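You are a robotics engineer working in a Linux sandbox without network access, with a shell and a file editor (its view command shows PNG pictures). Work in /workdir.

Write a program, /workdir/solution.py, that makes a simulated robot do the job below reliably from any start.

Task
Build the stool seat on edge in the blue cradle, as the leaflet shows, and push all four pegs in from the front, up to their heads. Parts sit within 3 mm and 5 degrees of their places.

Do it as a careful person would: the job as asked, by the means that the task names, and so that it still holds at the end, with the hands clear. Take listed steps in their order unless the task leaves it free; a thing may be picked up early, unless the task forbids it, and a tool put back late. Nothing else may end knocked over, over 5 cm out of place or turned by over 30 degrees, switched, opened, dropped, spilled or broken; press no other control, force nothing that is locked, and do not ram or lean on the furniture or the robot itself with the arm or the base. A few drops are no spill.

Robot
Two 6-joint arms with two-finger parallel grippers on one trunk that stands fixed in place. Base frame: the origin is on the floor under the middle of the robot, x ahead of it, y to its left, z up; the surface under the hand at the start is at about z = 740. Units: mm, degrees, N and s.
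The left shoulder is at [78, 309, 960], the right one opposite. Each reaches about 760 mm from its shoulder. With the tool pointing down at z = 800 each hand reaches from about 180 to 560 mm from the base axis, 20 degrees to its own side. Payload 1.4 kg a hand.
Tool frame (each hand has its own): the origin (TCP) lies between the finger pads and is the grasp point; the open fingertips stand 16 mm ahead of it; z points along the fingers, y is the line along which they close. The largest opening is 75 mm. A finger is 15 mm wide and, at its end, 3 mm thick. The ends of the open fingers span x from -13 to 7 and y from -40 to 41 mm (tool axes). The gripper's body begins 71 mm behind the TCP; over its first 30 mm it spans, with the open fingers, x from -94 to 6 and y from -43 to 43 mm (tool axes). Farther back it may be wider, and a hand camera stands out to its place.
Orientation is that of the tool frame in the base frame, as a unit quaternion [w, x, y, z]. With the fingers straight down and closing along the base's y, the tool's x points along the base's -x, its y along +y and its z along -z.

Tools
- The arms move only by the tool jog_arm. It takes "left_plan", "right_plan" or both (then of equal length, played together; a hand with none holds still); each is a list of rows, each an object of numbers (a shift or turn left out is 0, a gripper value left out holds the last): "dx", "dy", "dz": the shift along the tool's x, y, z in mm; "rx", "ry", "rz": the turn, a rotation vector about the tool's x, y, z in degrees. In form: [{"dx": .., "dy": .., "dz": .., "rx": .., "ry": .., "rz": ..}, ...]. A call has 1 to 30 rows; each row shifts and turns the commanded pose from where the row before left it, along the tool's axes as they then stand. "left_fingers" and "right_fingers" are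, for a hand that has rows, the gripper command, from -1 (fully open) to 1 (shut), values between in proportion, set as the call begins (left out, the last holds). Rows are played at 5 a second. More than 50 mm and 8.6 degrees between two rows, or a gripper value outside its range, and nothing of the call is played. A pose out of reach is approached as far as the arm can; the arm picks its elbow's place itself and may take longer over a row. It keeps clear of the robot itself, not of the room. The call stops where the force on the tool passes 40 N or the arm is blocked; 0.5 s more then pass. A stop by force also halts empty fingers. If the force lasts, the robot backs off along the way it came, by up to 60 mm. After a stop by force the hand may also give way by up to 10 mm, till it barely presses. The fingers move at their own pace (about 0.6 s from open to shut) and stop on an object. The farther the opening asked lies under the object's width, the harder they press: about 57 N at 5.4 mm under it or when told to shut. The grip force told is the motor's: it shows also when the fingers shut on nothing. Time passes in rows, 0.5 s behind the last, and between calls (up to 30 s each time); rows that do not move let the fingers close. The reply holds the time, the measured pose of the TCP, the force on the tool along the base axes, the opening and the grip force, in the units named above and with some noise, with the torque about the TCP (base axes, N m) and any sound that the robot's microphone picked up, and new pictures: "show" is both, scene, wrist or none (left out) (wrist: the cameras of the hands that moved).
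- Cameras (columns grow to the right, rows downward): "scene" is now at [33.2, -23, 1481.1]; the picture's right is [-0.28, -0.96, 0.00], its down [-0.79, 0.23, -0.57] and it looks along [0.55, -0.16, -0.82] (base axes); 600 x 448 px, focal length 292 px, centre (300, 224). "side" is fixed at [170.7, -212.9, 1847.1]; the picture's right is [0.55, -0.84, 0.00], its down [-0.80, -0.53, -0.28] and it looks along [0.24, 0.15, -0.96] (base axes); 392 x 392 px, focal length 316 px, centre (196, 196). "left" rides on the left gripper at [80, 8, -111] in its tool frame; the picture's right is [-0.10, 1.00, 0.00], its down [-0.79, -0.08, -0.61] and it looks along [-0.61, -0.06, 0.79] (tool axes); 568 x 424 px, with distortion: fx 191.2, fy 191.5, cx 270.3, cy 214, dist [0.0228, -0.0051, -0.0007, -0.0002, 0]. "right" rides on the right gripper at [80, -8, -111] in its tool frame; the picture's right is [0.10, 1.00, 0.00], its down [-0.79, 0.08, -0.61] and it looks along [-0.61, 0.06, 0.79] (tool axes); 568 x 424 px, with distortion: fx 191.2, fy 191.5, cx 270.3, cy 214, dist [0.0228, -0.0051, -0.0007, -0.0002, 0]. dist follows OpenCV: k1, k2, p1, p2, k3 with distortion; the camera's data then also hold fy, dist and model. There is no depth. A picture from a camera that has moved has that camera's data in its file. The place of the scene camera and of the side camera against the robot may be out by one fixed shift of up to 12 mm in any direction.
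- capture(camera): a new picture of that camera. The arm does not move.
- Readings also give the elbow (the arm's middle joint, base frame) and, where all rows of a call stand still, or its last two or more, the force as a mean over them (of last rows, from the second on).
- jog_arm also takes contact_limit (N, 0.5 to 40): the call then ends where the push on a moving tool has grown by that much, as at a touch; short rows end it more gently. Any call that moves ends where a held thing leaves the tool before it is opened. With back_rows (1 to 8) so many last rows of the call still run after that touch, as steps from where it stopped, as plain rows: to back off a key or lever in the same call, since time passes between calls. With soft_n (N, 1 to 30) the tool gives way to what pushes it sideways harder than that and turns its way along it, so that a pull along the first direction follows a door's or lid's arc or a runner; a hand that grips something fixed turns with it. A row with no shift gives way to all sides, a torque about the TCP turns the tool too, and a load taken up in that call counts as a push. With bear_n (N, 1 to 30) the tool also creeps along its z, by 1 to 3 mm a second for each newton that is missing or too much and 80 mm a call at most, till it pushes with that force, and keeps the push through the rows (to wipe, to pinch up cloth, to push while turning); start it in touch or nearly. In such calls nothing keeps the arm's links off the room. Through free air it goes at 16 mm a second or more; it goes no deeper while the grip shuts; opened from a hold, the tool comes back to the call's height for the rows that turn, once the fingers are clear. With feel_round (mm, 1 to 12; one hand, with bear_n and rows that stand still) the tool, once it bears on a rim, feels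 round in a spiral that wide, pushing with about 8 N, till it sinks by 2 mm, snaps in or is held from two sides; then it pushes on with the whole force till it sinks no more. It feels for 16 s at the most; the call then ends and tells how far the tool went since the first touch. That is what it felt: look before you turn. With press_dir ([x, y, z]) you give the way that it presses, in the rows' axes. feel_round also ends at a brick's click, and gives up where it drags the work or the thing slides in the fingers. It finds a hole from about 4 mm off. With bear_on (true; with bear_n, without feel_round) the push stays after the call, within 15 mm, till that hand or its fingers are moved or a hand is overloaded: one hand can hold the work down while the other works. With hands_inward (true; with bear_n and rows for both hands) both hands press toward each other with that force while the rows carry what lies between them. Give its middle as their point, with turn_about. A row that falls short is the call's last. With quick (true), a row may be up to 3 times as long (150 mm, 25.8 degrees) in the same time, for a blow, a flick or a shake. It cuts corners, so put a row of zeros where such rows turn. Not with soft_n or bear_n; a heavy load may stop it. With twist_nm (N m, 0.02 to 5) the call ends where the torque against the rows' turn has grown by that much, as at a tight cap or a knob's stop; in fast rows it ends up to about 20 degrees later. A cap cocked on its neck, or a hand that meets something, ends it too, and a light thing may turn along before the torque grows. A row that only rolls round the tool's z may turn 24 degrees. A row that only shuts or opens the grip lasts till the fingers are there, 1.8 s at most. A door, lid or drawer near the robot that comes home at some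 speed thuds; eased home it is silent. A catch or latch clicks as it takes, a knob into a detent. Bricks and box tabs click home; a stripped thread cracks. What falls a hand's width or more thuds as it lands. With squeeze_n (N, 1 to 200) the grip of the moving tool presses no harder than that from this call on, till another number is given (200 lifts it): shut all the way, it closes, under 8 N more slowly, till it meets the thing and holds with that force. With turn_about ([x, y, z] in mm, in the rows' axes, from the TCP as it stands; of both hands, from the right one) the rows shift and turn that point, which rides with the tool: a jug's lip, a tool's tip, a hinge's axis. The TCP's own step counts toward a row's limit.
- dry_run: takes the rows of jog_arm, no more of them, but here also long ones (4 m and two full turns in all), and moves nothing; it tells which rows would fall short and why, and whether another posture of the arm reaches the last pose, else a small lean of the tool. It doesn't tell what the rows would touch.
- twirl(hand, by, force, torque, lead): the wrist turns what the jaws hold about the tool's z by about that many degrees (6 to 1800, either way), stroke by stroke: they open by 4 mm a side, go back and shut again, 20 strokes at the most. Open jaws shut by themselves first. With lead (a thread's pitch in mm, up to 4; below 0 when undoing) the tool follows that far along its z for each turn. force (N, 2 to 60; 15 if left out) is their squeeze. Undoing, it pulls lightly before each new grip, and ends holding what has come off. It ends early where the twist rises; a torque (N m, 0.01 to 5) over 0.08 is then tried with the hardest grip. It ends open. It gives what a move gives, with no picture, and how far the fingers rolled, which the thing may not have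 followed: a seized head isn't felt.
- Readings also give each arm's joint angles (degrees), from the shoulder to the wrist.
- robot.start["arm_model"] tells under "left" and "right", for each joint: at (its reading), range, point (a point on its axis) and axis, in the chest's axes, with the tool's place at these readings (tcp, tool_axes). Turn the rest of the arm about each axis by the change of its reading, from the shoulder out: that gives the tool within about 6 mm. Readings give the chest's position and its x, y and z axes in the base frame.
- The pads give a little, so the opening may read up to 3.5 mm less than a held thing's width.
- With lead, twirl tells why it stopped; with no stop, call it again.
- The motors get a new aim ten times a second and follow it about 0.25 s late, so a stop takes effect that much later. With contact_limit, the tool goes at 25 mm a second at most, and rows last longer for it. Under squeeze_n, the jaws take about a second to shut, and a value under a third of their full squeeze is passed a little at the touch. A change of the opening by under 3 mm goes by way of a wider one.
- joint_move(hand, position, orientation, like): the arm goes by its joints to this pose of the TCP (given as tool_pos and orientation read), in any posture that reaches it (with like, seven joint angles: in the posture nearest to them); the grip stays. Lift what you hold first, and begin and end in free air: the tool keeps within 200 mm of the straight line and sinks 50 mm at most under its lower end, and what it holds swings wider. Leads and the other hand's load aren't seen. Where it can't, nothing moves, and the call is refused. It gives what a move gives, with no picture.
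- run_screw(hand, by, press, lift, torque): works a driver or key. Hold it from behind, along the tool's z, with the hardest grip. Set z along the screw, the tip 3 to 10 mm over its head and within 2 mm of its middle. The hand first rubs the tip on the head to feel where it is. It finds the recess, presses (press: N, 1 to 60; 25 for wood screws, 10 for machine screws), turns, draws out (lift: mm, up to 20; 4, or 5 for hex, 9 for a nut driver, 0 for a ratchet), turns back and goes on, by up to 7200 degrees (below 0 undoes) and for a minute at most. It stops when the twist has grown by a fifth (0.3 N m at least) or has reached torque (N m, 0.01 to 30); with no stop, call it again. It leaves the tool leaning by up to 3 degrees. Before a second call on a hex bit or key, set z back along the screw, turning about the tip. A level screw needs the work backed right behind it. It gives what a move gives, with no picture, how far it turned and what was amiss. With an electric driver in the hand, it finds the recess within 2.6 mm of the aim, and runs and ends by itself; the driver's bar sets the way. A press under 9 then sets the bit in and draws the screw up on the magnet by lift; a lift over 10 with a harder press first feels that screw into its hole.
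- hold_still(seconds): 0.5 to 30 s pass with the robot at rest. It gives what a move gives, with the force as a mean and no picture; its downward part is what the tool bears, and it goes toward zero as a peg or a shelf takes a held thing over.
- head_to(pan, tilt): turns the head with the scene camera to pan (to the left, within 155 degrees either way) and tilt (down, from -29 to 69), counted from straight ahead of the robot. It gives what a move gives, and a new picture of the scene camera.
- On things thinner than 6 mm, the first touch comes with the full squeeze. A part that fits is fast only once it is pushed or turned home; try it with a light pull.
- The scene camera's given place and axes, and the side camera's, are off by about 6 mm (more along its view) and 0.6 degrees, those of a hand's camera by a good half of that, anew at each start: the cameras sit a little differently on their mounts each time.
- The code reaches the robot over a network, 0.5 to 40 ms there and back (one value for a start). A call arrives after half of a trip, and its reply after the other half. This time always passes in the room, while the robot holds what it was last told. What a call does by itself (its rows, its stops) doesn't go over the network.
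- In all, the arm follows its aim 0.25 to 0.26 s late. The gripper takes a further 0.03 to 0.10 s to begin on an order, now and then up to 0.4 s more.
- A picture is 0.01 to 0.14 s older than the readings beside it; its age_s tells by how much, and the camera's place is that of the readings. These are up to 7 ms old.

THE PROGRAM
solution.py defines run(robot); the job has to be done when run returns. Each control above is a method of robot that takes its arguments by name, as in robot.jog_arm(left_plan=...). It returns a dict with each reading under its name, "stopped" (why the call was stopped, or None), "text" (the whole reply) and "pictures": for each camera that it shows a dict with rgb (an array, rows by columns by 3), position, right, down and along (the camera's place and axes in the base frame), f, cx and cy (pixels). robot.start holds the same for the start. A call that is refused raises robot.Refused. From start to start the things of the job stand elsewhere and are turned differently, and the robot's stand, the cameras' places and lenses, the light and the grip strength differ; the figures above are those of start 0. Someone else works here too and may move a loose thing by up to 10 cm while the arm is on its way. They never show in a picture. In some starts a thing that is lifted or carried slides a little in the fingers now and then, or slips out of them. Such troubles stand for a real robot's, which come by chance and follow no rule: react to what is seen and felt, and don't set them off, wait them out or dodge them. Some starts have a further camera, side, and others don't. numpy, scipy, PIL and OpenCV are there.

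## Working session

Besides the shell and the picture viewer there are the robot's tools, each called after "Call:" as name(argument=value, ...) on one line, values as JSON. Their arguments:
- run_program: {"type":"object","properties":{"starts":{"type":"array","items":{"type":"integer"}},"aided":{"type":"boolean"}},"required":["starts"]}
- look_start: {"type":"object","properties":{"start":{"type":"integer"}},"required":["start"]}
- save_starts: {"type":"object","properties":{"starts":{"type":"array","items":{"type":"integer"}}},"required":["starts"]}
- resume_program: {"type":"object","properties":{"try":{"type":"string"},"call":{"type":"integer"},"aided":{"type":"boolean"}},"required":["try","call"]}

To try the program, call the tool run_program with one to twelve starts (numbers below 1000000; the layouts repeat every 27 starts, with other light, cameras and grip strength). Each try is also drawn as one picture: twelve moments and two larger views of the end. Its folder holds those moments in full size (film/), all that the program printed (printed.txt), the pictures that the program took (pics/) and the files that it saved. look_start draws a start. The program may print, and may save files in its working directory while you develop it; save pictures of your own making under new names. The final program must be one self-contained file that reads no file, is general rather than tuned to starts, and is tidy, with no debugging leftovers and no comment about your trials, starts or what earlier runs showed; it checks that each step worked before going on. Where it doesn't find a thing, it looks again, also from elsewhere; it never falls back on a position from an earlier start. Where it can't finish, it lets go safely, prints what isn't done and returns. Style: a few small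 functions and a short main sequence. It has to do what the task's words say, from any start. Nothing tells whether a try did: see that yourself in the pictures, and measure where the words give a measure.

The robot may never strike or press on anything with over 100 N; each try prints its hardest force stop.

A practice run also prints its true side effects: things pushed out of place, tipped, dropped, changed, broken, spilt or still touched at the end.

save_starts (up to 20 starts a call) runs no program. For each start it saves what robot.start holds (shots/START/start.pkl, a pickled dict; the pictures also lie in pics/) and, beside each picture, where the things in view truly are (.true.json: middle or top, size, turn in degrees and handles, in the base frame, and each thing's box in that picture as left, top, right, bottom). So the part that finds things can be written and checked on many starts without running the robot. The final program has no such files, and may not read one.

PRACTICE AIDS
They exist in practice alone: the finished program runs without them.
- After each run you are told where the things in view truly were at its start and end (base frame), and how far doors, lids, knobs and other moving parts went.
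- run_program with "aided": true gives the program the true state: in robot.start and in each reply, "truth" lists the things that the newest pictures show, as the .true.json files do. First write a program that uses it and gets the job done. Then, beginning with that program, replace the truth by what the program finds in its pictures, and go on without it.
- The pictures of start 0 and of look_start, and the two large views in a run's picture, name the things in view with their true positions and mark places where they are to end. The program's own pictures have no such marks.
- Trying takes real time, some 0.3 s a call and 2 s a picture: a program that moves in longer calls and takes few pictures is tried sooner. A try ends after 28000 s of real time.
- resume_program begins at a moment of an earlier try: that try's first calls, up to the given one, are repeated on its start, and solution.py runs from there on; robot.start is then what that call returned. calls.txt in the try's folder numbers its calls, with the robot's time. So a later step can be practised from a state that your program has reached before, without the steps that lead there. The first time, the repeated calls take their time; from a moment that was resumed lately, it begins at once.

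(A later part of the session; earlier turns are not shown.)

```bash
cd /workdir; cat src/h_*
```

```text
# ---------------------------------------------------------------- looking round

PARKED = np.array([-38, 4, 96, 78, 90, -30])


def park(bench, arm):
    """Folds an arm back beside the bench, where it is in the way of neither the other nor the head's sight."""
    if np.abs(arm.q - PARKED).max() > 12:
        arm.follow(Room(bench, arm).route(PARKED) if bench.cradle else np.linspace(arm.q, PARKED, 12)[1:])


def fit_mount(arm, picture):
    """Corrects the camera's place on the hand by where it sees the fingers."""
    view = View(picture)
    view.T = arm.mount
    fingers = Shape([], [((FINGER_OUTLINE + (0, arm.width / 2, 0)) * (1, s, 1), (1, 0, 0)) for s in SIDES], 1.5)
    fit = Fit(view, [(fingers, EYE)], arm.mount, spread(4, .3), guesses=400)
    if fit.quality > .55:
        arm.mount = inv(fit.move) @ arm.mount


def find_cradle(bench, view):
    """The pose in which a view shows the cradle, its front toward the robot; or None."""
    poses = candidates(view, CRADLE, EYE, [TABLE], lambda points: norm(points[:, :2], axis=1) < 900)[:3]
    poses = [T @ turn(z=180 * (T[:2, 0] @ T[:2, 3] < 0)) for T in poses] + ([bench.cradle.T] * 2 if bench.cradle else [])
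    fits = [(Fit(view, [(CRADLE, T), *((joint.shape, T @ joint.T) for joint in bench.built)], T,
                 spread(6, 6, 8, .5, .5, 1.5)), T) for T in poses]
    log('cradle', [round(fit.quality, 2) for fit, T in fits])  #dbg
    best = least((-fit.quality, fit.move @ T) for fit, T in fits if fit.quality > (.55 if bench.cradle else .62))


def overview(bench):
    """Turns the head till it sees the cradle. Gives that view, set right by the cradle."""
    pan, tilt = bench.robot.start['head pan, tilt']
    for aside, lower in ((0, 0), (-20, 5), (20, -5), (-60, 0), (60, 0)):
        view = View(bench.robot.head_to(pan=pan + aside, tilt=min(tilt + lower, 68))['pictures']['scene'])
        view.blockers = bench.hands()
        seen = find_cradle(bench, view)
        if seen is not None:
            x, y, _, _, _, yaw = untwist(seen)
            T = shift(x, y, TABLE) @ turn(z=yaw)
            if not bench.cradle or norm(untwist(inv(bench.cradle.T) @ T) * (1, 1, 1, 0, 0, 5)) > 30:
                bench.cradle = Part(CRADLE, T)
            view.T = bench.cradle.T @ inv(seen) @ view.T
            return view
    raise Setback('the cradle is not to be seen')


def study_cradle(bench, arm):
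    """Calibrates an arm by looking at the cradle from several sides."""
    for height, lean, heading, roll in ((210, 25, 1, 0), (130, 45, .3, 25), (150, 30, .8, -40), (100, 55, .7, 0)):
        towards = bench.cradle.T[:2, 3] - arm.pivots[0, :2]
        facing = shift(*bench.cradle.T[:3, 3]) @ turn(z=heading * np.degrees(np.arctan2(towards[1], towards[0])))
        T = next((T for back in (50, 90, 20, 130, 170, 210) for T in [facing @ leaning(back, height, lean) @ turn(z=roll)]
                  if strain(Room(bench, arm, floor=60), T, [], OPEN) < 2), None)
        if T is not None:
            travel(bench, arm, T)
            bench.view(arm)
    if not arm.errors.any():
        raise Setback(f'the {arm.name} camera does not find the cradle')


def look_at(bench, room, points, sight, distance):
    """Takes a hand's camera to where it sees the points, if there is such a place in its room."""
    arm = room.arm
    if arm.width < OPEN - 5:
        arm.fingers(OPEN)
    for _ in range(2):
        T = vantage(bench, room, points, sight, distance)
        with contextlib.suppress(Setback):
            if T is not None:
                travel(bench, arm, T)
                return True
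    return False


def survey(bench):
    """Finds the loose parts anew: with the head, then with the hands' cameras, from further sides if need be."""
    for arm in bench.arms:
        park(bench, arm)
    views = [overview(bench)]
    take_stock(bench, views)
    for number, (arm, y) in enumerate(zip(bench.arms * 3, (230, -310, 100, -150, 380, -420))):
        if number > (1 if bench.setbacks < 2 else 3) and not any(map(bench.missing, SYMMETRIES)):
            break
        park(bench, bench.other(arm))
        if not arm.errors.any():
            study_cradle(bench, arm)
        points = apply(bench.cradle.T, [(x, y + aside, 25) for x in (-120, 0, 120) for aside in (-100, -30, 30, 100)])
        sight = bench.cradle.T[:3, :3] @ (.35, RNG.normal() * .15 * (number > 1) + .2 * (number == 0), -1)
        floor = BOARD + 210 * (bench.missing(SLAT) > 0)  # a slat that is not found yet may stand anywhere
        if look_at(bench, Room(bench, arm, floor=floor), points, sight, 320):
            views.append(bench.view(arm))
        if number:
            take_stock(bench, views)
    bench.surveyed = True
    print('survey', len(views), *sorted(f"{'rsp'[[RAIL, SLAT, PEG].index(p.shape)]}{p.score:.2f}" for p in bench.loose))  #dbg


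# ---------------------------------------------------------------- picking, handing over, laying down

def sight(bench, arm, part, wary=False):
    """Looks whether a part is still about where it was; if wary, its edges alone don't prove that it is there."""
    view = bench.view(arm)
    found = bench.refit(view, part) and not (wary and likeness(bench, view, part)[0] < .12)
    log('sight', found, round(likeness(bench, view, part)[0], 2), part.T[:3, 3], np.sqrt(np.diag(part.cov)))  #dbg
    return found


def close_on(bench, arm, part, grasp, way, halts):
    """Brings the open hand round a part, guided by its camera at halts so far before it, and shuts it."""
    arm.fingers(grasp.gape)
    part.cov = part.cov + resting(part.shape) * np.diag((1, 1, .1, .3, .3, 1))
    for back in halts:
        T = stand_off(Room(bench, arm), part.T @ grasp.T, way, back, arm.width)
        if T is None:
            raise Setback('the part cannot be reached')
        travel(bench, arm, T)
        if not sight(bench, arm, part, wary=back > 50 and part.shape is not PEG):
            raise Setback('the part is not where it was')
    arm.way_out = -55 * way
    for _ in range(3):
        arm.settle(part.T @ grasp.T, way)
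        sight(bench, arm, part)  # from so near it may not show well; the fingers will tell
        miss = untwist(inv(part.T @ grasp.T) @ arm.T)
        log('miss', miss.round(1))  #dbg
        if norm(miss[:3] * (1, .6, 1)) < 2.7 and norm(miss[3:]) < 2:
            break
    arm.fingers(0)
    if not -5 < arm.width - grasp.width < 2.5:
        raise Setback(f'the fingers closed to {arm.width:.0f} mm, not on the part')
    arm.held, arm.grip, arm.grip_cov = part, between_pads(inv(arm.T) @ part.T), spread(1.5, .6, 1.5, 2.5, 1, 1)


def between_pads(grip):
    """A part's pose in the tool's axes once the pads have centred and squared it."""
    normal = grip[:3, np.argmax(np.abs(grip[1, :3]))]
    grip = turn(*np.degrees(np.cross(normal * np.sign(normal[1]), (0, 1, 0)))) @ grip
    return shift(y=-grip[1, 3]) @ grip


def track_load(bench, arm, view, doubt=0):
    """Corrects the pose of the part in a hand by a view, and tells whether it shows; it may have slid in the fingers.

    The other hand's camera is in doubt about this arm: that share of the correction is laid on the work instead.
    """
    down = np.r_[arm.T[2, :3] * (1, 0, 1), 0, 0, 0] * min(12, arm.held.shape.size / 6)
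    covs = arm.grip_cov + [spread(.4, .2, .4, .4, .7, .3), spread(3, 1, 3, 1.5, 7, 1.5) + np.outer(down, down)]
    fits = [PartFit(view, arm.held.shape, arm.T @ arm.grip, arm.T, cov + doubt, bench.standing(), 400) for cov in covs]
    slid = int(fits[1].weight > .7 * fits[0].weight and fits[1].quality > fits[0].quality + .06)
    fit, cov = fits[slid], covs[slid]
    note(view, 'SLID' if slid else 'held', fit, [(arm.held.shape, fit.raw)], bench.standing())  #dbg
    if fit.found:
        gain = cov @ inv(cov + doubt)
        arm.grip, arm.grip_cov = twist(gain @ fit.twist) @ arm.grip, cov - gain @ (cov + doubt - fit.cov) @ gain.T
        bench.sway = arm.T @ arm.grip @ inv(fit.T) @ bench.sway
    return fit.found


def pick(bench, arm, part, grasp, T):
    """Picks a part up; T is the one of its like poses that the grasp is meant for."""
    park(bench, bench.other(arm))
    part.T = T
    close_on(bench, arm, part, grasp, way_in(T, grasp, part.shape), (90, 40))
    bench.loose.remove(part)
    arm.way_out = 45 * UP
    arm.leave()
    track_load(bench, arm, bench.view(arm))
    log('picked', untwist(arm.grip @ grasp.T).round(1))  #dbg


def let_go(bench, arm, way_out):
    arm.relax()
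    width, arm.held, arm.way_out = arm.width + (11 if arm.held.shape is SLAT else 18), None, way_out
    arm.fingers(width)
    if not arm.leave():
        park(bench, arm)


def hand_over(bench, giver, take, T, like):
    """Holds the part out at T; the other hand takes it, and the first one lets go."""
    part, taker = giver.held, bench.other(giver)
    park(bench, taker)
    travel(bench, giver, T @ inv(giver.grip))
    track_load(bench, giver, bench.view(giver))
    part.T, part.cov, giver.held = giver.T @ giver.grip @ like, spread(3, 1.5), None
    bench.loose.append(part)
    try:
        close_on(bench, taker, part, take, (part.T @ take.T)[:3, 2], [45])
    finally:
        bench.loose.remove(part)
        giver.held = part
    taker.way_out = None
    giver.relax()
    giver.held, giver.way_out = None, -50 * giver.T[:3, 2]
    giver.fingers(giver.width + 30)
    giver.leave()
    track_load(bench, taker, bench.view(taker))
    log('taken', untwist(taker.grip @ take.T).round(1))  #dbg
    park(bench, giver)


def lay_down(bench, arm, fitting):
    """Lays the held part on the bench, if possible so that it can be picked up in one of the fitting grasps."""
    part, room, options = arm.held, Room(bench, arm, floor=0, alone=True, slack=4), []
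    things = Room(bench, arm, floor=-50)
    rests = [rest for _, shape, rest in RESTS if shape is part.shape]
    for attempt in range(4000):
        drop = max(0, attempt / 40 - 50)  # for a grasp that keeps the part from being set right down
        place = shift(*RNG.uniform((-150, -330), (60, 330))) @ turn(z=RNG.uniform(0, 360)) @ rests[RNG.integers(len(rests))]
        x, y, _ = apply(place, part.shape.points).T
        bare = np.abs(y).max() < 135
        T = bench.cradle.T @ shift(z=drop + (1 if bare else BOARD)) @ place
        if x.min() < -175 or things.gap(with_radius(apply(T, part.shape.points[::5]), 0)) < 20:
            continue
        best = least((strain(room, T @ S @ inv(arm.grip), [45 * UP], arm.width + 12), T @ S)
                     for S in SYMMETRIES[part.shape] if (T @ S @ inv(arm.grip))[2, 2] < -.3)
        if best:
            again = [cost + fitting[hand][grasp] for hand in bench.arms
                     for grasp, (cost, _) in picks(bench, Part(part.shape, T), hand, fitting[hand]).items()]
            options.append((best[0] + drop + 3 * (not bare) + min([20, *again]), best[1]))
        if len(options) > 40:
            break
    if not options:
        raise Setback('there is no room to lay the part down')
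    T = least(options)[1]
    log('lay', least(options)[0], untwist(inv(bench.cradle.T) @ T))  #dbg
    park(bench, bench.other(arm))
    travel(bench, arm, shift(z=35) @ T @ inv(arm.grip))
    track_load(bench, arm, bench.view(arm))
    arm.way_out = 45 * UP
    arm.settle(T @ inv(arm.grip), -UP)
    part.T, part.cov = T, resting(part.shape)
    bench.loose.append(part)
    let_go(bench, arm, 55 * UP)


def takings(shape, giver, taker, fitting):
    """The grasps in which to take a part over: those that fit the joint, or else such that it can be handed back."""
    if shape is PEG:
        return fitting[taker] if {*fitting[giver], *fitting[taker]} <= {*FLAT} else {}
    return fitting[taker] or {grasp: grasp.cost + 3 for grasp in GRASPS[shape] if any(
        hands_apart(shape, taker, grasp, giver, last, S) for last in fitting[giver] for S in SYMMETRIES[shape])}


def best_pick(bench, shape, fitting):
    """The arm, part, grasp and like pose to pick with: straight for the joint, else for a hand-over, else anyhow."""
    found = {(arm, part): picks(bench, part, arm, GRASPS[shape]) for arm in bench.arms for part in bench.loose if part.shape is shape}
    best = least((cost + fitting[arm][grasp], arm, part, grasp) for (arm, part), some in found.items()
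                 for grasp, (cost, _) in some.items() if grasp in fitting[arm])
    if not best or best[0] > AWKWARD + 2:
        plans = {(arm, part): meeting(bench, shape, arm, costs(some), takings(shape, arm, bench.other(arm), fitting))
                 for (arm, part), some in found.items()}
        best = least([(plan[0], *key, plan[1]) for key, plan in plans.items() if plan] + [best or (np.inf,)])
    best = best or least((cost, *key, grasp) for key, some in found.items() for grasp, cost in costs(some).items())
    if not best:
        raise Setback('no such part is within reach')
    log('pick', round(best[0], 1), best[1].name, best[2].T[:3, 3], untwist(best[3].T))  #dbg
    return *best[1:], found[best[1:3]][best[3]][1]


def fetch(bench, joint):
    """Gets a part into a hand so that it can be put into the joint. Gives that arm."""
    shape, fitting = joint.shape, fitting_grasps(bench, joint)
    for _ in range(5):
        if not bench.loads():
            if not bench.surveyed:
                survey(bench)
            pick(bench, *best_pick(bench, shape, fitting))
        arm = next(arm for arm in bench.arms if arm.held)
        held = Grasp(inv(arm.grip), arm.width, 0)
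        placing = placings(bench, joint, arm, [held], slack=4)
        effort, like = placing.get(held, (np.inf, None))
        plan = effort > AWKWARD and meeting(bench, shape, arm, {held: 0}, takings(shape, arm, bench.other(arm), fitting))
        log('effort', round(effort, 1), plan and round(plan[0], 1))  #dbg
        if placing and not (plan and plan[0] < effort + 1):
            arm.grip = arm.grip @ inv(like)
            return arm
        if plan:
            hand_over(bench, arm, *plan[2:])
        else:
            lay_down(bench, arm, fitting)
    raise Setback('the part could not be got into a fitting grasp')
```

```bash
cd /workdir; cat src/i_*; cat dev/dbg.py; cat dev/build.py; cat dev/xr.py
```

```text
# ---------------------------------------------------------------- putting in

SEARCH = 1.6 * np.array([(0, 0), (0, 0), (1, 0), (-1, 0), (0, 1), (0, -1)])  # where to try, beside an opening as it is seen
RISE = .7  # a peg is aimed that much higher, for its hole rises as the work gives way


def watch(bench, joint, arm):
    """Takes a hand's camera to where it sees the joint well. Tells whether there is such a place."""
    seat, room = bench.seat(joint), Room(bench, arm)
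    room.balls = np.vstack([room.balls + np.r_[ahead * bench.way(joint), 5] for ahead in (0, 28, 56)])  # the other's stroke
    points = np.vstack([joint.tips - back * joint.axis for back in (joint.depth + 1, 40, 60)])
    if joint.shape is RAIL:
        sight = (1, 0, .33 if joint is TOP else -.6)
        return look_at(bench, room, apply(seat, points - (13, 0, 0)), seat[:3, :3] @ sight, 190)
    side = np.sign(apply(inv(seat), arm.pivots[0])[1])
    return look_at(bench, room, apply(seat, points), seat[:3, :3] @ (.5, -side, -.4), 160)


def view_work(bench, joint, arm):
    """A new view from a hand's camera, and how the parts that a joint goes into have swayed, if they show."""
    bench.sway = EYE
    view = bench.view(arm, steady=TOP not in joint.hosts)
    A = adjoint(inv(arm.T) @ bench.seat(BOTTOM))
    play = spread(.7, .7, .2, .1, 2.5 if TOP in joint.hosts else 1 if joint is TOP else .5, .3)
    fit = bench.fit(view, joint.hosts or [bench.cradle], arm.T, arm.doubt() + A @ play @ A.T)
    return view, fit.move if fit.found else None


def observe(bench, joint, arm, eyes):
    """Looks at the held part and the work. Gives how far it has to go, how far it is off, and the work's lean."""
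    looks = [(eye, *view_work(bench, joint, eye)) for eye in eyes]
    sways, seen = [sway for _, _, sway in looks if sway is not None], False
    if not sways:
        raise Setback('the work is not to be seen in its place')
    bench.sway = sways[0]
    for eye, view, sway in looks:
        if eye is arm:
            seen |= track_load(bench, arm, view)
        elif sway is not None:
            view.T = bench.sway @ inv(sway) @ view.T
            seen |= track_load(bench, arm, view, arm.doubt() + (spread(1.2, .6) if arm in eyes else spread(4, 1)))
        log('    ', eye.name[0], untwist(inv(bench.seat(joint)) @ arm.T @ arm.grip).round(1), np.round(bench.offset(joint, arm.T @ arm.grip), 1), 'sway', None if sway is None else untwist(inv(bench.cradle.T @ joint.T) @ sway @ bench.cradle.T @ joint.T).round(1)[[0, 1, 2, 4]])  #dbg
    if not seen:
        raise Setback('the part is not to be seen in the hand')
    return *bench.offset(joint, arm.T @ arm.grip), norm(untwist(sways[-1])[3:])


def short_of(bench, joint, arm, togo, offset=0):
    """The pose of the tool that leaves its part so far short of the seat, and by the offset beside it."""
    return bench.seat(joint) @ shift(*offset - togo * joint.axis) @ inv(arm.grip)


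def wedged(joint, togo):
    """Whether a peg is so far in its hole that drawing it back might pull the work over."""
    return joint in PEGS and togo < joint.depth - 3.5


def line_up(bench, joint, arm, eyes):
    """Brings the held part to rest right before its opening and measures it anew. Gives how far it has to go."""
    for attempt in range(5):
        arm.settle(short_of(bench, joint, arm, joint.depth + 7), bench.way(joint))
        togo, aside, _ = observe(bench, joint, arm, eyes)
        if aside < 2 + attempt / 2 or wedged(joint, togo):
            return togo
    raise Setback('the part cannot be lined up')


def push_in(bench, joint, arm, eyes, offset, togo):
    """Runs the held part into its opening and pushes it on, step by step. Gives how far it then has to go."""
    stalls, force = 0, 0 if TOP in joint.hosts else 1.5 if joint in PEGS else 2.5
    if wedged(joint, togo):  # it is eased by letting the work come upright
        bench.sway = EYE
        arm.advance(short_of(bench, joint, arm, togo, offset))
    else:
        arm.settle(short_of(bench, joint, arm, joint.depth + 3, offset), bench.way(joint), beyond=10)
        togo = joint.depth - 1.5
    for _ in range(12):
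        before, (togo, aside, lean) = togo, observe(bench, joint, arm, eyes)
        stalls = stalls + 1 if before - togo < 1.5 else 0
        log('  push', round(togo, 1), stalls, 'aside', round(aside, 1), offset, truth_near(bench, joint))  #dbg
        entered = togo < joint.depth - (3.5 if joint in PEGS else 1.2)
        astray = stalls > 0 and togo > joint.caught and aside > 2.2 + norm(offset)
        missed = togo > joint.depth + 1.5 or stalls > 1 and not entered or astray
        stuck = stalls > (0 if togo < joint.caught - 4 else 3) or lean > 3.5
        if togo < joint.enough or missed or stuck:
            break
        arm.advance(short_of(bench, joint, arm, max(togo - 8, joint.enough - 4), offset))
        if stalls and force and entered:
            arm.shove(min(stalls, 2) * force * bench.way(joint), apply(arm.T @ arm.grip, joint.tips.mean(0)))
    return togo


def gauge(bench, joint, eye):
    """Measures how far the part in a joint has yet to go. Tells whether it shows well enough for that."""
    view, sway = view_work(bench, joint, eye)
    if sway is None:
        return False
    bench.sway, along = sway, np.r_[joint.axis, 0, 0, 0]
    play, others = spread(.35, .3 + 60 / joint.shape.size) + 25 * np.outer(along, along), bench.standing(joint)
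    poses = [bench.seat(joint) @ shift(*-togo * joint.axis) for togo in (0, max(bench.built[joint], 8))]
    fit = max((PartFit(view, joint.shape, T, T @ shift(*.6 * joint.tips.mean(0)), play, others) for T in poses),
              key=lambda fit: fit.quality)
    note(view, 'gauge', fit, [(joint.shape, fit.raw)], others)  #dbg
    sure = fit.found and along @ fit.cov @ along < 2.5
    if sure:
        bench.built[joint] = bench.offset(joint, fit.T)[0]
    log('  gauge', eye.name, round(bench.offset(joint, fit.T)[0], 1), 'sd', np.sqrt(along @ fit.cov @ along).round(2), untwist(inv(bench.seat(joint)) @ fit.T).round(1), truth_near(bench, joint))  #dbg
    bench.sway = EYE
    return sure


def insert(bench, joint):
    """Fetches a part, lines it up, pushes it into the joint and lets go."""
    arm = fetch(bench, joint)
    other = bench.other(arm)
    park(bench, other)
    travel(bench, arm, short_of(bench, joint, arm, joint.depth + STANDBY))
    eyes = [arm]
    if joint is not BOTTOM and watch(bench, joint, other):
        eyes = [other] if joint is TOP else [arm, other]
    arm.way_out = -35 * bench.way(joint)
    togo = observe(bench, joint, arm, eyes)[0]
    for offset in SEARCH @ np.eye(3)[joint.axis == 0] + RISE * UP * (joint in PEGS):
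        if not wedged(joint, togo):
            togo = line_up(bench, joint, arm, eyes)
        togo = push_in(bench, joint, arm, eyes, offset, togo)
        if togo < joint.caught:
            break
    if togo >= joint.caught and not wedged(joint, togo):
        raise Setback('the part did not go in')
    bench.built[joint] = max(togo, 2 * joint.home)
    let_go(bench, arm, way_out(bench, joint, arm.T))
    if joint not in PEGS:  # these are always pressed home
        gauge(bench, joint, eyes[-1])


def prodding(bench, joint):
    """The arm and the tool's pose that set the shut fingertips on the part's back, when it is home."""
    back = {PEG: (-22.5, 0, 0), SLAT: (0, 0, 109), RAIL: (0, RNG.choice(SIDES) * PITCH / 2, 15)}[joint.shape]
    spot, corner = bench.seat(joint) @ shift(*back), shift(12 if joint.shape is PEG else -7, 0, -16)
    poses = [(abs(heading) / 20 + abs(lean - 55) / 10, spot @ turn(z=heading) @ leaning(0, 0, lean) @ corner)
             for heading in (0, -20, 20) for lean in (55, 48, 62)]
    rooms = [Room(bench, arm, floor=0, but=[joint], alone=True) for arm in bench.arms]
    best = least((cost + strain(room, T, [-45 * bench.way(joint)], 0) + norm((room.arm.T - T)[:3, 3]) / 200, room.arm, T)
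                 for room in rooms for cost, T in poses)
    if not best:
        raise Setback('no hand reaches the part')
    return best[1:]


def look_again(bench, joint, arm):
    """Gauges a joint from other places. A part that doesn't show there counts as out of it if it is found elsewhere."""
    eye = bench.other(arm)
    if any(watch(bench, joint, eye) and gauge(bench, joint, eye) for _ in range(2)) or gauge(bench, joint, arm):
        return True
    togo = bench.built.pop(joint)
    with contextlib.suppress(Setback):
        survey(bench)
    if bench.missing(joint.shape):
        bench.built[joint] = togo
    return False


def press_home(bench, joint):
    """Presses a part that stands proud home with the fingertips, while the other hand watches."""
    arm, T = prodding(bench, joint)
    eye, way, beyond = bench.other(arm), bench.way(joint), 8
    park(bench, eye)
    arm.fingers(0)
    travel(bench, arm, shift(*-(bench.built[joint] + 25) * way) @ T)
    sway = view_work(bench, joint, arm)[1]
    T = T if sway is None else sway @ T
    eye = eye if watch(bench, joint, eye) else arm
    gauge(bench, joint, eye)
    gaps = [bench.built[joint]]
    for _ in range(6):
        arm.way_out = -(25 + beyond) * way
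        arm.settle(shift(*-(gaps[-1] + 4) * way) @ T, way, beyond=int(gaps[-1] + 4 + beyond))
        arm.leave()
        if not (gauge(bench, joint, eye) or look_again(bench, joint, arm)):
            raise Setback('the part is not to be seen in its joint')
        gaps.append(bench.built[joint])
        if gaps[-1] <= joint.home >= min(gaps[:-1]):  # it takes two looks to trust that
            return
        beyond = min(beyond + min(gaps) + 2, 22)
    if bench.built[joint] > joint.home:
        raise Setback('the part does not go home')


# ---------------------------------------------------------------- the job

PATIENCE = 20  # setbacks


def back_off(bench):
    """After a setback: notes what the hands still hold and takes them clear."""
    bench.sway, bench.surveyed = EYE, False
    for arm in bench.arms:
        with contextlib.suppress(Setback):
            if arm.held:
                arm.fingers(0)
        if arm.width < EMPTY:
            arm.held = None
        with contextlib.suppress(Setback):
            if not arm.held and arm.way_out is not None:
                arm.fingers(arm.width + 20)
            if not arm.leave():
                park(bench, arm)


def unfinished(bench):
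    return [joint for joint in JOINTS if bench.built.get(joint, np.inf) > joint.home]


def review(bench):
    """Gauges all pegs once more, for the work on one may have shaken another loose."""
    log('## review')  #dbg
    snap(bench)  #dbg
    for joint in sorted(PEGS, key=lambda joint: joint.T[1, 3]):
        idle = bench.arms[int(joint.T[1, 3] > 0)]
        park(bench, idle)
        look_again(bench, joint, idle)
    print('review', *(f'{bench.built.get(joint, 99):.1f}' for joint in PEGS), end='; ')  #dbg
    if unfinished(bench):
        raise Setback('a peg has come loose')


def build(bench):
    """Works through the joints in their order, and goes on after setbacks."""
    while bench.setbacks < PATIENCE:
        joint = next(iter(unfinished(bench)), None)
        try:
            if not bench.cradle:
                survey(bench)
            if not joint:
                return review(bench)
            log('##', joint.name, bench.built.get(joint))  #dbg
            snap(bench)  #dbg
            (press_home if joint in bench.built else insert)(bench, joint)
            print(short(joint), f'{bench.built[joint]:.1f}', end='; ')  #dbg
        except (Setback, bench.robot.Refused) as why:
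            print(f"{joint.name if joint else 'last check'}: {why}")
            log('!!', traceback.format_exc()[-900:])  #dbg
            bench.setbacks += 1
            back_off(bench)


def finish(bench):
    """Lays down what is still held, takes the hands clear and tells what isn't done."""
    for arm in bench.arms * 3:
        with contextlib.suppress(Setback, bench.robot.Refused):
            if arm.held:
                lay_down(bench, arm, dict.fromkeys(bench.arms, {}))
    for arm in bench.arms:
        with contextlib.suppress(Setback, bench.robot.Refused):
            if arm.held:
                let_go(bench, arm, 50 * UP)
            park(bench, arm)
    left = ', '.join(joint.name for joint in unfinished(bench))
    print(f'Not done: {left}.' if left else 'The seat is built and all four pegs are home.')


def run(robot):
    bench = Bench(robot)
    for arm in bench.arms:
        fit_mount(arm, robot.start['pictures'][arm.name])
    build(bench)
    finish(bench)
import sys,pickle,os,time,atexit,traceback
np.set_printoptions(suppress=True,precision=2,linewidth=200)
DBG=dict(n=0,log=[],verbose=True)
def note(view,what,fit,bodies,others):
    if what=='part' and sys._getframe(2).f_code.co_name in('sightings','support'): return
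    if not hasattr(view,'im'):
        DBG['n']+=1;view.n=DBG['n'];view.lines=0
        view.im=(255*cv2.resize(view.image[...,::-1],None,fx=2.5,fy=2.5,interpolation=cv2.INTER_CUBIC).clip(0,1)**.85).astype(np.uint8)
    nm={id(s):n for n,s in dict(RAIL=RAIL,SLAT=SLAT,PEG=PEG,CRADLE=CRADLE,SOCKET=SOCKET,PALM=PALM,F0=FINGERS[0],F1=FINGERS[1]).items()};enc=lambda B:[(nm.get(id(s)),T) for s,T in B]
    a=getattr(view,'arm',None)
    rec=dict(n=view.n,what=what,T=view.T,focal=view.focal,centre=view.centre,dist=view.distortion,bodies=enc(bodies),others=enc(others),blockers=enc(view.blockers),q=fit.quality,w=fit.weight,twist=fit.twist,cov=fit.cov)
    if view.lines==0: rec['jpg']=cv2.imencode('.png',view.raw)[1]
    if a: rec.update(arm=a.name,reading=a.reading,side=a.side,aim=a.aim,mount=a.mount,load=a.held is not None)
    rec['truth']=DBG.get('truth')
    pickle.dump(rec,open('views.pkl','ab'))
    if what=='near': bodies=bodies[:0] or bodies
    col=dict(fixed=(0,255,0),part=(255,0,255),held=(255,0,0)).get(what,(0,0,255))
    for u in outline(view,bodies,others)[1]: cv2.circle(view.im,tuple(np.round(((u+.5)*2.5-.5)*16).astype(int)),12,col,-1,cv2.LINE_AA,4)
    t=f'{what} q{fit.quality:.2f} w{fit.weight:.0f} {fit.twist.round(1)}'
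    cv2.putText(view.im,f'{view.n} '+t,(8,view.im.shape[0]-12-24*view.lines),0,.7,col,2);view.lines+=1
    os.makedirs('ov',exist_ok=True);cv2.imwrite(f'ov/{view.n:03d}.jpg',view.im,[1,90])
    open('fits.txt','a').write(f'{view.n} {t}\n')
def jlog(a,path,run,free):
    e=a.q-path[-1];J=a.chain(a.q)[2]
    pickle.dump(dict(arm=a.name,q=a.q,lead=a.aim-a.reading,side=a.side,run=run,free=free,e=e,n=len(path),last=path[-1]-path[-2] if len(path)>1 else 0*e,load=a.held is not None,J=J,T=a.T,f=a.robot.last[a.name+'_ft_force'],m=a.robot.last[a.name+'_torque']),open('joints.pkl','ab'))
    open('fits.txt','a').write(f'     {a.name[0]} e={e.round(2)} side={a.side.astype(int)} run={run.round(1)} -> {(a.T[:3,:3]@(J@e)[:3]).round(1)}\n')
class Spy:
    def __init__(s,r): s.r=r;s.start=r.start;s.Refused=r.Refused;s.n=0;s.last=r.start
    def __getattr__(s,k):
        f=getattr(s.r,k)
        def g(**a):
            o=f(**a);s.n+=1;s.last=o;DBG['truth']=[(t['name'],t['centre'],t['yaw'],t['tilt']) for t in o.get('truth') or []]
            open('fits.txt','a').write(f'  call {s.n} {k} t={o.get("t")} {o.get("stopped") or ""} {[x for x in o if "sound" in x or "reach" in x or "hear" in x]} w={o.get("left_width")},{o.get("right_width")} {[o[x] for x in o if "sound" in x] or ""}\n')
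            return o
        return g
def log(*a): print(*a,file=open('fits.txt','a'))
def snap(bench):
    r=bench.robot
    for o in [bench]+bench.arms: o.robot=None
    names={id(j):i for i,j in enumerate(JOINTS)};sh={id(s):n for n,s in dict(RAIL=RAIL,SLAT=SLAT,PEG=PEG,CRADLE=CRADLE,SOCKET=SOCKET).items()}
    class P(pickle.Pickler):
        def persistent_id(s,o): return ('J',names[id(o)]) if id(o) in names else ('S',sh[id(o)]) if id(o) in sh else ('C',o.__name__) if o is Bench or o is Arm or o is Part else None
    P(open(f'snap_{r.n}.pkl','wb')).dump(bench)
    for o in [bench]+bench.arms: o.robot=r
    log('SNAP call',r.n)
def unsnap(f,robot):
    class U(pickle.Unpickler):
        def persistent_load(s,k): return JOINTS[k[1]] if k[0]=='J' else globals()[k[1]]
    b=U(open(f,'rb')).load();b.__dict__.setdefault('cants',dict.fromkeys(JOINTS,0))
    for o in [b]+b.arms: o.robot=robot
    for a,s in zip(b.arms,(1,-1)): a.__dict__.setdefault('lens',np.array([80,8*s,-111.]));a.__dict__.setdefault('berth',BERTH)
    return b
def truth_near(b,j):
    C=b.cradle.T;out=[]
    for n,c,yaw,tilt in DBG.get('truth') or []:
        k=n.split()[-1];l=apply(inv(C),c)
        if any(dict(rail=RAIL,slat=SLAT,peg=PEG).get(k) is x.shape and norm(l-x.T[:3,3])<45 for x in [j]+j.hosts[:1]): out.append(f'{k}{l.round().astype(int)}{tilt}')
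    return ' '.join(out)

plain_run=run
def run(robot): plain_run(Spy(robot))
PATIENCE=6
def short(j): return ''.join(w[0] for w in j.name.split() if w not in('of','the'))
import glob,sys
src=''.join(open(f).read() for f in sorted(glob.glob('/workdir/src/[a-y]_*.py')))
if len(sys.argv)>1 and sys.argv[1]=='final':
    src=''.join(l for l in src.splitlines(True) if not l.rstrip().endswith('#dbg'))
    open('/workdir/solution.py','w').write(src)
else:
    open('/workdir/dev/lib.py','w').write(src)
    open('/workdir/solution.py','w').write(src+''.join('\n'+open('/workdir/dev/'+f+'.py').read() for f in sys.argv[1:]))
def run(robot):
    robot=Spy(robot);plan=eval(open('/workdir/tmp/resume').read())
    f=min(plan,key=lambda f:abs(plan[f]-robot.start['t']))
    bench=unsnap('/workdir/runs/'+f,robot);bench.setbacks=0
    build(bench);finish(bench)
```

```bash
cd /workdir; cat tmp/cal_get.py; echo ------; cat tmp/cal.py; echo -----; cat tmp/sub.py; cat tmp/sn.py; cat tmp/ovm.py; ls tmp | head -100; ls runs | grep -c .
```

```text
import pickle,numpy as np,glob,sys
out={}
for r in sorted(glob.glob('runs/056_*')+glob.glob('runs/061_*')+glob.glob('runs/062_*')):
    f=open(r+'/views.pkl','rb');L=[]
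    while True:
        try:x=pickle.load(f)
        except EOFError:break
        if x['what']=='fixed' and 'arm' in x: L.append({k:x[k] for k in ('n','arm','T','mount','twist','cov','q','w','reading','side','load')}|dict(nb=len(x['bodies']),cr=x['bodies'][0][1]))
    out[r[5:]]=L
pickle.dump(out,open('tmp/cal.pkl','wb'));print(sum(map(len,out.values())))
------
import sys;sys.path[:0]=['/workdir/dev','/workdir/tmp']
import lib
from fake import *
np.set_printoptions(suppress=True,precision=2,linewidth=200)
D=pickle.load(open('/workdir/tmp/cal.pkl','rb'))
class R: start=pickle.load(open('/workdir/shots/0/start.pkl','rb'))
A0={n:Arm(R,n) for n in('left','right')}
import copy
SEQ=[]
for run,L in D.items():
    for name in('left','right'):
        a=A0[name];S=[];cr0=None;seen=set()
        for x in L:
            if x['arm']!=name or x['n'] in seen: continue
            seen.add(x['n'])
            cr0=x['cr'] if cr0 is None else cr0
            Tp=x['T']@inv(x['mount']);Tm=Tp@inv(twist(x['twist']))
            if x['nb']>=1 and np.abs(x['cr']-cr0).max()>15: break
            Tm=cr0@inv(x['cr'])@Tm
            S.append(dict(n=x['n'],T=Tm,cov=x['cov'],q=x['q'],w=x['w'],reading=x['reading'],side=x['side'],load=x['load'],tw=x['twist']))
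        SEQ.append((run,name,S))
def replay(sizes=ERROR_SIZES,floor=(0.01,.003),drift=.02,verbose=False,some=slice(None),same=False):
    out=[]
    for run,name,S in SEQ[some]:
        a=copy.copy(A0[name]);a.errors=np.zeros(33);a.cov=np.diag(sizes**2);last=None;k=0
        for s in S:
            travel=0 if last is None else np.abs(s['reading']-last).max()
            if travel>.15:
                share=min(1,.15+travel/20);keep=np.ones(33);keep[PASSING]=1-share
                a.errors*=keep;a.cov=a.cov*keep*keep[:,None]+np.diag((1-keep**2)*sizes**2);a.cov[OFFSET,OFFSET]+=drift*share**2*np.eye(6)
            a.reading,a.side=s['reading'],s['side'];last=s['reading']
            if s['w']<120 or s['q']<.56: continue
            H=a.sensitivity();P=H@a.cov@H.T;v=untwist(inv(a.T)@s['T'])
            Rm=s['cov']+spread(*floor)
            if travel>10 and k>3 and s['w']>300 and s['q']>.6: out.append((norm(v[:3]),norm(v[3:]),v@solve(P+Rm,v),np.sqrt(np.trace(P[:3,:3])),np.linalg.slogdet(P+Rm)[1],run,name,s['n'],v))
            if same and travel<.15: continue
            k+=travel>10
            G=a.cov@H.T@inv(P+Rm);a.errors=a.errors+G@v;a.cov=a.cov-G@H@a.cov
    X=np.array([o[:5] for o in out])
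    print(len(X),'shift p50,90,99',np.percentile(X[:,0],[50,90,99]),'turn',np.percentile(X[:,1],[50,90,99]),'chi2',np.percentile(X[:,2],[50,90,99]),'sd',np.median(X[:,3]).round(2),'nll',(np.mean(X[:,2]+X[:,4])/2).round(2),flush=True)
    return out
if __name__=='__main__':
    o=replay()
    for x in sorted(o,key=lambda x:-x[0])[:25]: print(*np.round(x[:4],1),*x[5:])
    for fl in((.3,.1),(.6,.2),(1,.3)): print(fl,end=' ');replay(floor=fl)
    for d in(0.005,.06): print('drift',d,end=' ');replay(drift=d)
-----
def sub(f,a,b,c=1):
    f='/workdir/src/'+[x for x in __import__('os').listdir('/workdir/src') if x.startswith(f)][0] if len(f)==1 else f
    s=open(f).read();assert a in s,(f,a);open(f,'w').write(s.replace(a,b,c))
import sys;sys.path[:0]=['/workdir/dev','/workdir/tmp']
import lib
from fake import *
import pickle
lib.log=lambda *a:None
def load(f):
    class U(pickle.Unpickler):
        def persistent_load(s,k): return JOINTS[k[1]] if k[0]=='J' else getattr(lib,k[1])
    b=U(open(f,"rb")).load();b.__dict__.setdefault("cants",dict.fromkeys(JOINTS,0))
    for a,s in zip(b.arms,(1,-1)): a.__dict__.setdefault('lens',np.array([80,8*s,-111.]));a.__dict__.setdefault('berth',BERTH)
    return b
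def why(room,T,w):
    a=room.arm;goal=shift(*-a.errors[BASE])@T@inv(twist(a.errors[TOOL]))
    wrist,rest=(apply(P,(-44,0,-170))-a.pivots[0] for P in (goal,a.rest))
    swing=np.degrees(np.arctan2(wrist[1],wrist[0])-np.arctan2(rest[1],rest[0]))
    q,miss=a.invert(goal,np.r_[a.zero[0]+swing*a.axes[0,2],20,80,20,90,0])
    B=a.balls(q,w,False,True);gs=[room.gap(x[None]) for x in B];n=np.argmin(gs)
    return f'{q.round().astype(int)} m{miss:.0f} lw{a.leeway(q):.0f} c{gs[n]:.0f} {n-len(B)} {B[n,:3].round().astype(int)}'
import cv2,numpy as np,sys
r=sys.argv[1];w=int(sys.argv[2]);ns=list(map(int,sys.argv[3:]))
ims=[cv2.imread(f'runs/{r}/ov/{n:03d}.jpg') for n in ns]
ims=[cv2.resize(i,(w,int(w*424/568)),interpolation=cv2.INTER_AREA) for i in ims]
c=2 if len(ims)<5 else 3
while len(ims)%c: ims.append(ims[0]*0)
cv2.imwrite('tmp/m.png',np.vstack([np.hstack(ims[i:i+c]) for i in range(0,len(ims),c)]))
__pycache__
a.png
a.py
ba1.py
ba2.py
ba3.py
bl.py
blur.py
cache_030_start27.pkl
cache_030_start31.pkl
cache_030_start33.pkl
cache_030_start36.pkl
cache_031_start39.pkl
cache_031_start41.pkl
cache_031_start42.pkl
cache_031_start43.pkl
cache_031_start44.pkl
cache_031_start45.pkl
cache_031_start47.pkl
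cache_031_start48.pkl
cache_031_start50.pkl
cache_031_start51.pkl
cache_031_start53.pkl
cache_031_start56.pkl
cal.pkl
cal.py
cal_get.py
col.py
cradleG.pkl
crop.py
det.py
det2.py
det3.py
det4.py
det5.py
e1.py
e2.py
edges.py
ef.py
ev.py
fing.py
fr.py
fr2.py
g1.py
g2.py
g3.py
g4.py
gd.py
gs.py
gz.py
h1.py
ha.py
hold.py
j1.py
j2.py
jl.py
js.py
k1.py
l10.py
l11.py
l12.py
l13.py
l14.py
l15.py
l3.py
l4.py
l5.py
l6.py
l7.py
l8.py
l9.py
lg.sh
lowq.py
lowq2.py
m.jpg
m.png
m2.png
mc.py
mks.py
mode
mont.py
moves.py
obs6.pkl
ovm.py
p.py
p2.py
p9.py
plan.py
plate.py
pu.sh
pv.sh
pz.py
q3.py
ra.py
reach.py
reach2.py
rel.py
resume
rows.pkl
rows.py
177
```

```bash
cd /workdir; grep -nE "^[0-9]+ (held|SLID)|^!!|Setback|##|picked|SNAP" runs/062_start129/fits.txt | head -60; echo; grep -nE "^[0-9]+ (held|SLID|fixed|near|part)|Setback|##|picked|taken|SNAP|sight|push|miss" runs/062_start141/fits.txt | sed -n '/top rail/,$p' | head -120 | cut -c1-170
```

```text
49:## bottom rail None
50:SNAP call 24
77:14 SLID q0.34 w138 [10.6 -0.2  7.9  1.6  2.2 -1.2]
78:picked [-1.1 -0.   0.  -0.  -0.1 -0. ]
85:15 SLID q0.38 w132 [ 8.8  0.2  6.1  1.   2.  -1. ]
87:!! Traceback (most recent call last):
95:    raise Setback('the part is not to be seen in the hand')
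96:<run_path>.Setback: the part is not to be seen in the hand
101:## bottom rail None
102:SNAP call 38
109:16 SLID q0.34 w102 [11.3 -0.2  8.8  2.8  6.1 -2.5]
111:!! Traceback (most recent call last):
119:    raise Setback('the part is not to be seen in the hand')
120:<run_path>.Setback: the part is not to be seen in the hand
125:## bottom rail None
126:SNAP call 42
133:17 SLID q0.34 w92 [10.9 -0.3  8.2  2.7  6.1 -2.4]
135:!! Traceback (most recent call last):
143:    raise Setback('the part is not to be seen in the hand')
144:<run_path>.Setback: the part is not to be seen in the hand
149:## bottom rail None
150:SNAP call 46
157:18 SLID q0.38 w135 [ 7.5 -0.2  4.7  0.5  0.9 -0.2]
159:!! Traceback (most recent call last):
167:    raise Setback('the part is not to be seen in the hand')
168:<run_path>.Setback: the part is not to be seen in the hand
173:## bottom rail None
174:SNAP call 50
181:19 SLID q0.34 w153 [ 4.7 -0.2  1.5  0.1 -1.9  0.1]
183:!! Traceback (most recent call last):
191:    raise Setback('the part is not to be seen in the hand')
192:<run_path>.Setback: the part is not to be seen in the hand
197:## bottom rail None
198:SNAP call 54
205:20 SLID q0.37 w141 [11.2 -0.2  8.   0.4  1.6 -0.2]
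207:!! Traceback (most recent call last):
215:    raise Setback('the part is not to be seen in the hand')
216:<run_path>.Setback: the part is not to be seen in the hand
226:21 held q0.44 w70 [ 0.5  0.  -1.   0.1  0.8 -0. ]

474:## top rail None
475:SNAP call 150
484:70 fixed q0.57 w890 [ 1.2 -1.9  2.9 -0.3  0.3 -0.2]
485:70 part q0.85 w185 [-1.2  4.3 -0.7 -0.7  0.2  0. ]
486:sight True 0.81 [ 517.67 -318.8   764.59] [0.86 0.22 1.17 0.31 0.27 0.07]
490:71 fixed q0.58 w766 [ 2.3 -0.7  1.4 -0.2  0.3  0.1]
491:71 part q0.89 w226 [-0.1 -1.5  0.2  0.1 -0.5 -0.2]
492:sight True 0.7 [ 517.55 -320.28  764.77] [0.73 0.21 0.74 0.49 0.14 0.04]
496:72 fixed q0.59 w580 [ 2.8  0.3  0.3 -0.4  0.3 -0.2]
497:72 part q0.76 w233 [ 0.4  0.2  0.5 -0.1 -0.  -0.1]
498:sight True 0.5 [ 517.91 -320.1   765.25] [0.7  0.19 0.5  0.18 0.07 0.05]
499:miss [-4.8 -3.7  0.2  0.3 -0.4  0.5]
503:73 fixed q0.58 w602 [ 0.1  0.6  0.3 -0.1 -0.1 -0.1]
504:73 part q0.80 w261 [-0.7 -0.3 -0.3 -0.2 -0.2 -0.2]
505:sight True 0.56 [ 517.2  -320.4   764.94] [0.71 0.19 0.47 0.21 0.08 0.04]
506:miss [-0.2 -1.4 -0.  -0.1  0.2  0. ]
511:74 fixed q0.57 w749 [-0.4  0.2  0.3 -0.2 -0.1 -0.1]
512:74 held q0.81 w250 [-0.5 -0.2  0.3 -0.2  0.2  0. ]
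513:picked [-0.4 -0.2 -0.  -0.2 -0.   0. ]
519:75 fixed q0.39 w582 [-5.4  1.8  1.   0.1 -0.3  0.4]
520:75 fixed q0.51 w621 [ 8.7 12.9  5.   0.4 -0.3  0.1]
521:75 held q0.81 w252 [-0.   0.1  0.1 -0.1 -0.5  0.1]
526:76 fixed q0.73 w505 [3.1 5.7 1.9 0.8 0.3 0.8]
527:76 part q0.57 w59 [-2.1  5.7 -0.3 -0.9 -0.1  1.1]
528:sight True 0.22 [414.99  69.   956.59] [3.21 1.7  1.29 0.63 0.68 1.55]
532:77 fixed q0.76 w574 [-0.3  0.1  2.2  0.3 -0.   0.4]
533:77 part q0.37 w70 [-0.8  1.2  0.3  0.2  0.2 -0. ]
534:sight False 0.01 [414.99  69.   956.59] [3.21 1.7  1.29 0.63 0.68 1.55]
535:miss [ 1.1  1.6 -2.5 -0.3  0.   0.3]
539:78 fixed q0.77 w584 [-0.   0.4  0.1 -0.   0.   0.1]
540:78 part q0.37 w70 [-1.3  0.2 -1.  -0.1  0.3  0. ]
541:sight False 0.0 [414.99  69.   956.59] [3.21 1.7  1.29 0.63 0.68 1.55]
542:miss [-0.2  0.3  1.8 -0.1 -0.  -0.2]
549:79 fixed q0.70 w595 [-0.   0.2 -0.1 -0.   0.  -0. ]
550:79 held q0.56 w70 [ 3.1 -0.   2.2 -1.4 -2.5  0.3]
551:taken [ 2.7 -0.1 -1.3 -1.4 -2.6  0.3]
561:80 fixed q0.65 w452 [-5.   8.3 -3.1 -0.  -0.3  0.6]
562:80 near q0.68 w465 [-1.   0.9  0.7  0.4  0.5 -0.1]
563:80 held q0.65 w261 [ 6.6 -2.2 -0.2  0.2  0.9  0.7]
568:81 fixed q0.65 w465 [-0.1  0.1  0.1  0.1  0.  -0. ]
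569:81 near q0.71 w471 [-1.   0.7  0.6  0.4  0.5 -0.1]
570:81 held q0.58 w216 [ 7.6 -3.1  0.4  0.4  0.6  0.8]
575:82 fixed q0.63 w471 [-0.1  0.2  0.1  0.1  0.   0. ]
576:82 near q0.68 w480 [-1.1  0.8  0.8  0.5  0.6 -0. ]
577:82 held q0.53 w174 [ 4.6 -2.9  3.5  0.4  0.5  0.8]
579:  push 30.6 1 aside 5.8 [0. 0. 0.] slat[-13  85 144]0 rail[-14 -12 269]0
583:83 fixed q0.66 w475 [-0.1  0.1  0.1  0.1  0.   0. ]
584:83 near q0.69 w483 [-0.7  0.5  0.2  0.3  0.3 -0. ]
585:83 held q0.64 w231 [ 9.2 -2.1 -5.8 -0.1  0.2  0.8]
590:84 fixed q0.66 w480 [-0.1  0.1  0.   0.   0.   0. ]
591:84 near q0.70 w488 [-0.7  0.5 -0.   0.4  0.3 -0. ]
592:84 held q0.73 w242 [-1.6 -2.1 14.2  0.3  0.3  0.3]
597:85 fixed q0.63 w483 [-0.1  0.   0.   0.   0.  -0. ]
598:85 near q0.68 w491 [-0.9  0.6 -0.2  0.3  0.4 -0. ]
599:85 held q0.67 w262 [ 1.9 -2.5  6.   0.7  0.3 -0. ]
604:86 fixed q0.62 w481 [-0.  0.  0.  0.  0. -0.]
605:86 near q0.65 w485 [-0.3  0.2 -0.2  0.2  0.1 -0. ]
606:86 held q0.69 w252 [ 7.9 -2.4 -3.7  0.3  0.1  0. ]
611:87 fixed q0.62 w486 [-0.  0.  0.  0.  0. -0.]
612:87 near q0.67 w490 [-0.5  0.3 -0.2  0.2  0.2 -0.1]
613:87 held q0.67 w233 [ 6.7 -2.3 -1.9 -0.   0.1  0. ]
618:88 fixed q0.65 w488 [-0.1  0.   0.   0.   0.  -0. ]
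619:88 near q0.69 w496 [-1.   0.9  0.3  0.5  0.5 -0.1]
620:88 held q0.57 w182 [ 4.5 -1.9  0.1 -0.2  0.2  0.2]
622:  push 31.1 1 aside 3.7 [0. 0. 0.] slat[-13  85 144]0 rail[-16 -13 269]1
626:89 fixed q0.64 w492 [-0.  0.  0.  0.  0. -0.]
627:89 near q0.67 w494 [-0.6  0.2 -0.1  0.2  0.3 -0. ]
628:89 held q0.69 w278 [ 8.5 -2.3 -5.6  0.1 -0.  -0.5]
633:90 fixed q0.64 w493 [-0.  0.  0.  0.  0. -0.]
634:90 near q0.68 w498 [-0.8  0.5 -0.2  0.3  0.4 -0. ]
635:90 held q0.65 w245 [ 3.5 -2.3  1.6  0.3  0.4 -0.1]
640:91 fixed q0.63 w495 [-0. -0. -0.  0.  0.  0.]
641:91 near q0.67 w499 [-0.3  0.2 -0.7  0.2  0.1 -0. ]
642:91 held q0.68 w264 [ 7.9 -2.8 -5.3 -0.2 -0.1 -0.4]
647:92 fixed q0.64 w496 [-0.  0.  0.  0.  0. -0.]
648:92 near q0.68 w501 [-0.7  0.4 -0.1  0.3  0.4 -0.1]
649:92 held q0.66 w247 [ 5.7 -2.2 -2.5  0.1  0.2 -0.3]
654:93 fixed q0.65 w498 [-0.  0. -0.  0.  0.  0.]
655:93 near q0.70 w506 [-0.9  0.6 -0.3  0.3  0.4 -0. ]
656:93 held q0.55 w173 [ 8.1 -2.1 -8.9 -0.6  0.1  0.4]
658:  push 31.9 1 aside 7.0 [1.6 0.  0. ] slat[-14  85 144]0 rail[-14 -14 270]1
662:94 fixed q0.64 w500 [-0. -0. -0. -0.  0.  0.]
663:94 near q0.71 w509 [-0.7  0.5 -0.6  0.4  0.2 -0. ]
664:94 held q0.68 w273 [ 4.4 -2.3 -0.9  0.1  0.1 -0.6]
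669:95 fixed q0.66 w500 [-0.  0. -0.  0.  0.  0.]
670:95 near q0.69 w507 [-0.5  0.6 -0.4  0.3  0.2 -0. ]
671:95 held q0.64 w237 [ 7.7 -1.9 -7.2  0.1  0.2 -0.2]
676:96 fixed q0.64 w501 [-0.  0. -0.  0.  0.  0.]
677:96 near q0.68 w508 [-0.4  0.5 -0.6  0.3  0.1 -0. ]
678:96 held q0.66 w250 [ 2.  -2.   2.2  0.3  0.3 -0.2]
683:97 fixed q0.63 w502 [-0.  0. -0.  0.  0.  0.]
684:97 near q0.68 w508 [-0.3  0.4 -0.8  0.2  0.  -0. ]
685:97 held q0.68 w264 [ 5.9 -2.  -3.3 -0.4 -0.1 -0.5]
690:98 fixed q0.61 w505 [-0.  0.  0.  0.  0. -0.]
691:98 near q0.67 w509 [-0.5  0.4 -0.3  0.1  0.3 -0. ]
692:98 held q0.69 w263 [ 7.2 -2.6 -7.2 -0.3 -0.1 -0.6]
701:    raise Setback('the part cannot be lined up')
702:<run_path>.Setback: the part cannot be lined up
707:## top rail None
708:SNAP call 222
718:99 fixed q0.69 w442 [-1.9 -1.4 -0.6 -0.   0.1  0. ]
719:99 near q0.71 w441 [-0.6 -0.4  0.5 -0.2  0.4  0.1]
720:99 held q0.71 w342 [ 1.2 -2.4  2.3  1.   0.7 -0.9]
725:100 fixed q0.71 w444 [-0.2 -0.1  0.   0.   0.1  0. ]
726:100 near q0.73 w444 [-0.5 -0.2  0.2 -0.   0.3  0. ]
727:100 held q0.70 w310 [ 2.8 -3.8  1.4  0.  -0.2 -0.8]
732:101 fixed q0.71 w446 [-0.1 -0.   0.1 -0.   0.1 -0. ]
733:101 near q0.71 w446 [-0.3 -0.2  0.3 -0.1  0.2  0. ]
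734:101 held q0.72 w343 [ 3.4 -3.3 -0.1  0.2  0.1 -0.5]
739:102 fixed q0.68 w446 [-0.1  0.   0.1  0.   0.1  0. ]
740:102 near q0.71 w444 [-0.7 -0.1  0.6  0.1  0.5  0.1]
741:102 held q0.72 w281 [ 4.1 -3.1 -2.5 -0.   0.  -0.5]
743:  push 29.3 1 aside 3.0 [0. 0. 0.] slat[-13  85 144]0 rail[-11 -14 268]1
747:103 fixed q0.67 w447 [-0. -0. -0. -0.  0. -0.]
748:103 near q0.71 w447 [-0.3  0.  -0.1 -0.   0.2  0. ]
749:103 held q0.68 w321 [ 6.1 -3.1 -4.5  0.3  0.3 -0.4]
754:104 fixed q0.63 w448 [-0. -0. -0. -0.  0. -0.]
755:104 near q0.67 w448 [-0.2  0.3 -0.2  0.1  0.1  0. ]
756:104 held q0.67 w351 [ 5.3 -3.  -4.5  0.1  0.2 -0.6]
761:105 fixed q0.63 w448 [-0.1 -0.   0.1  0.   0.1  0. ]
```

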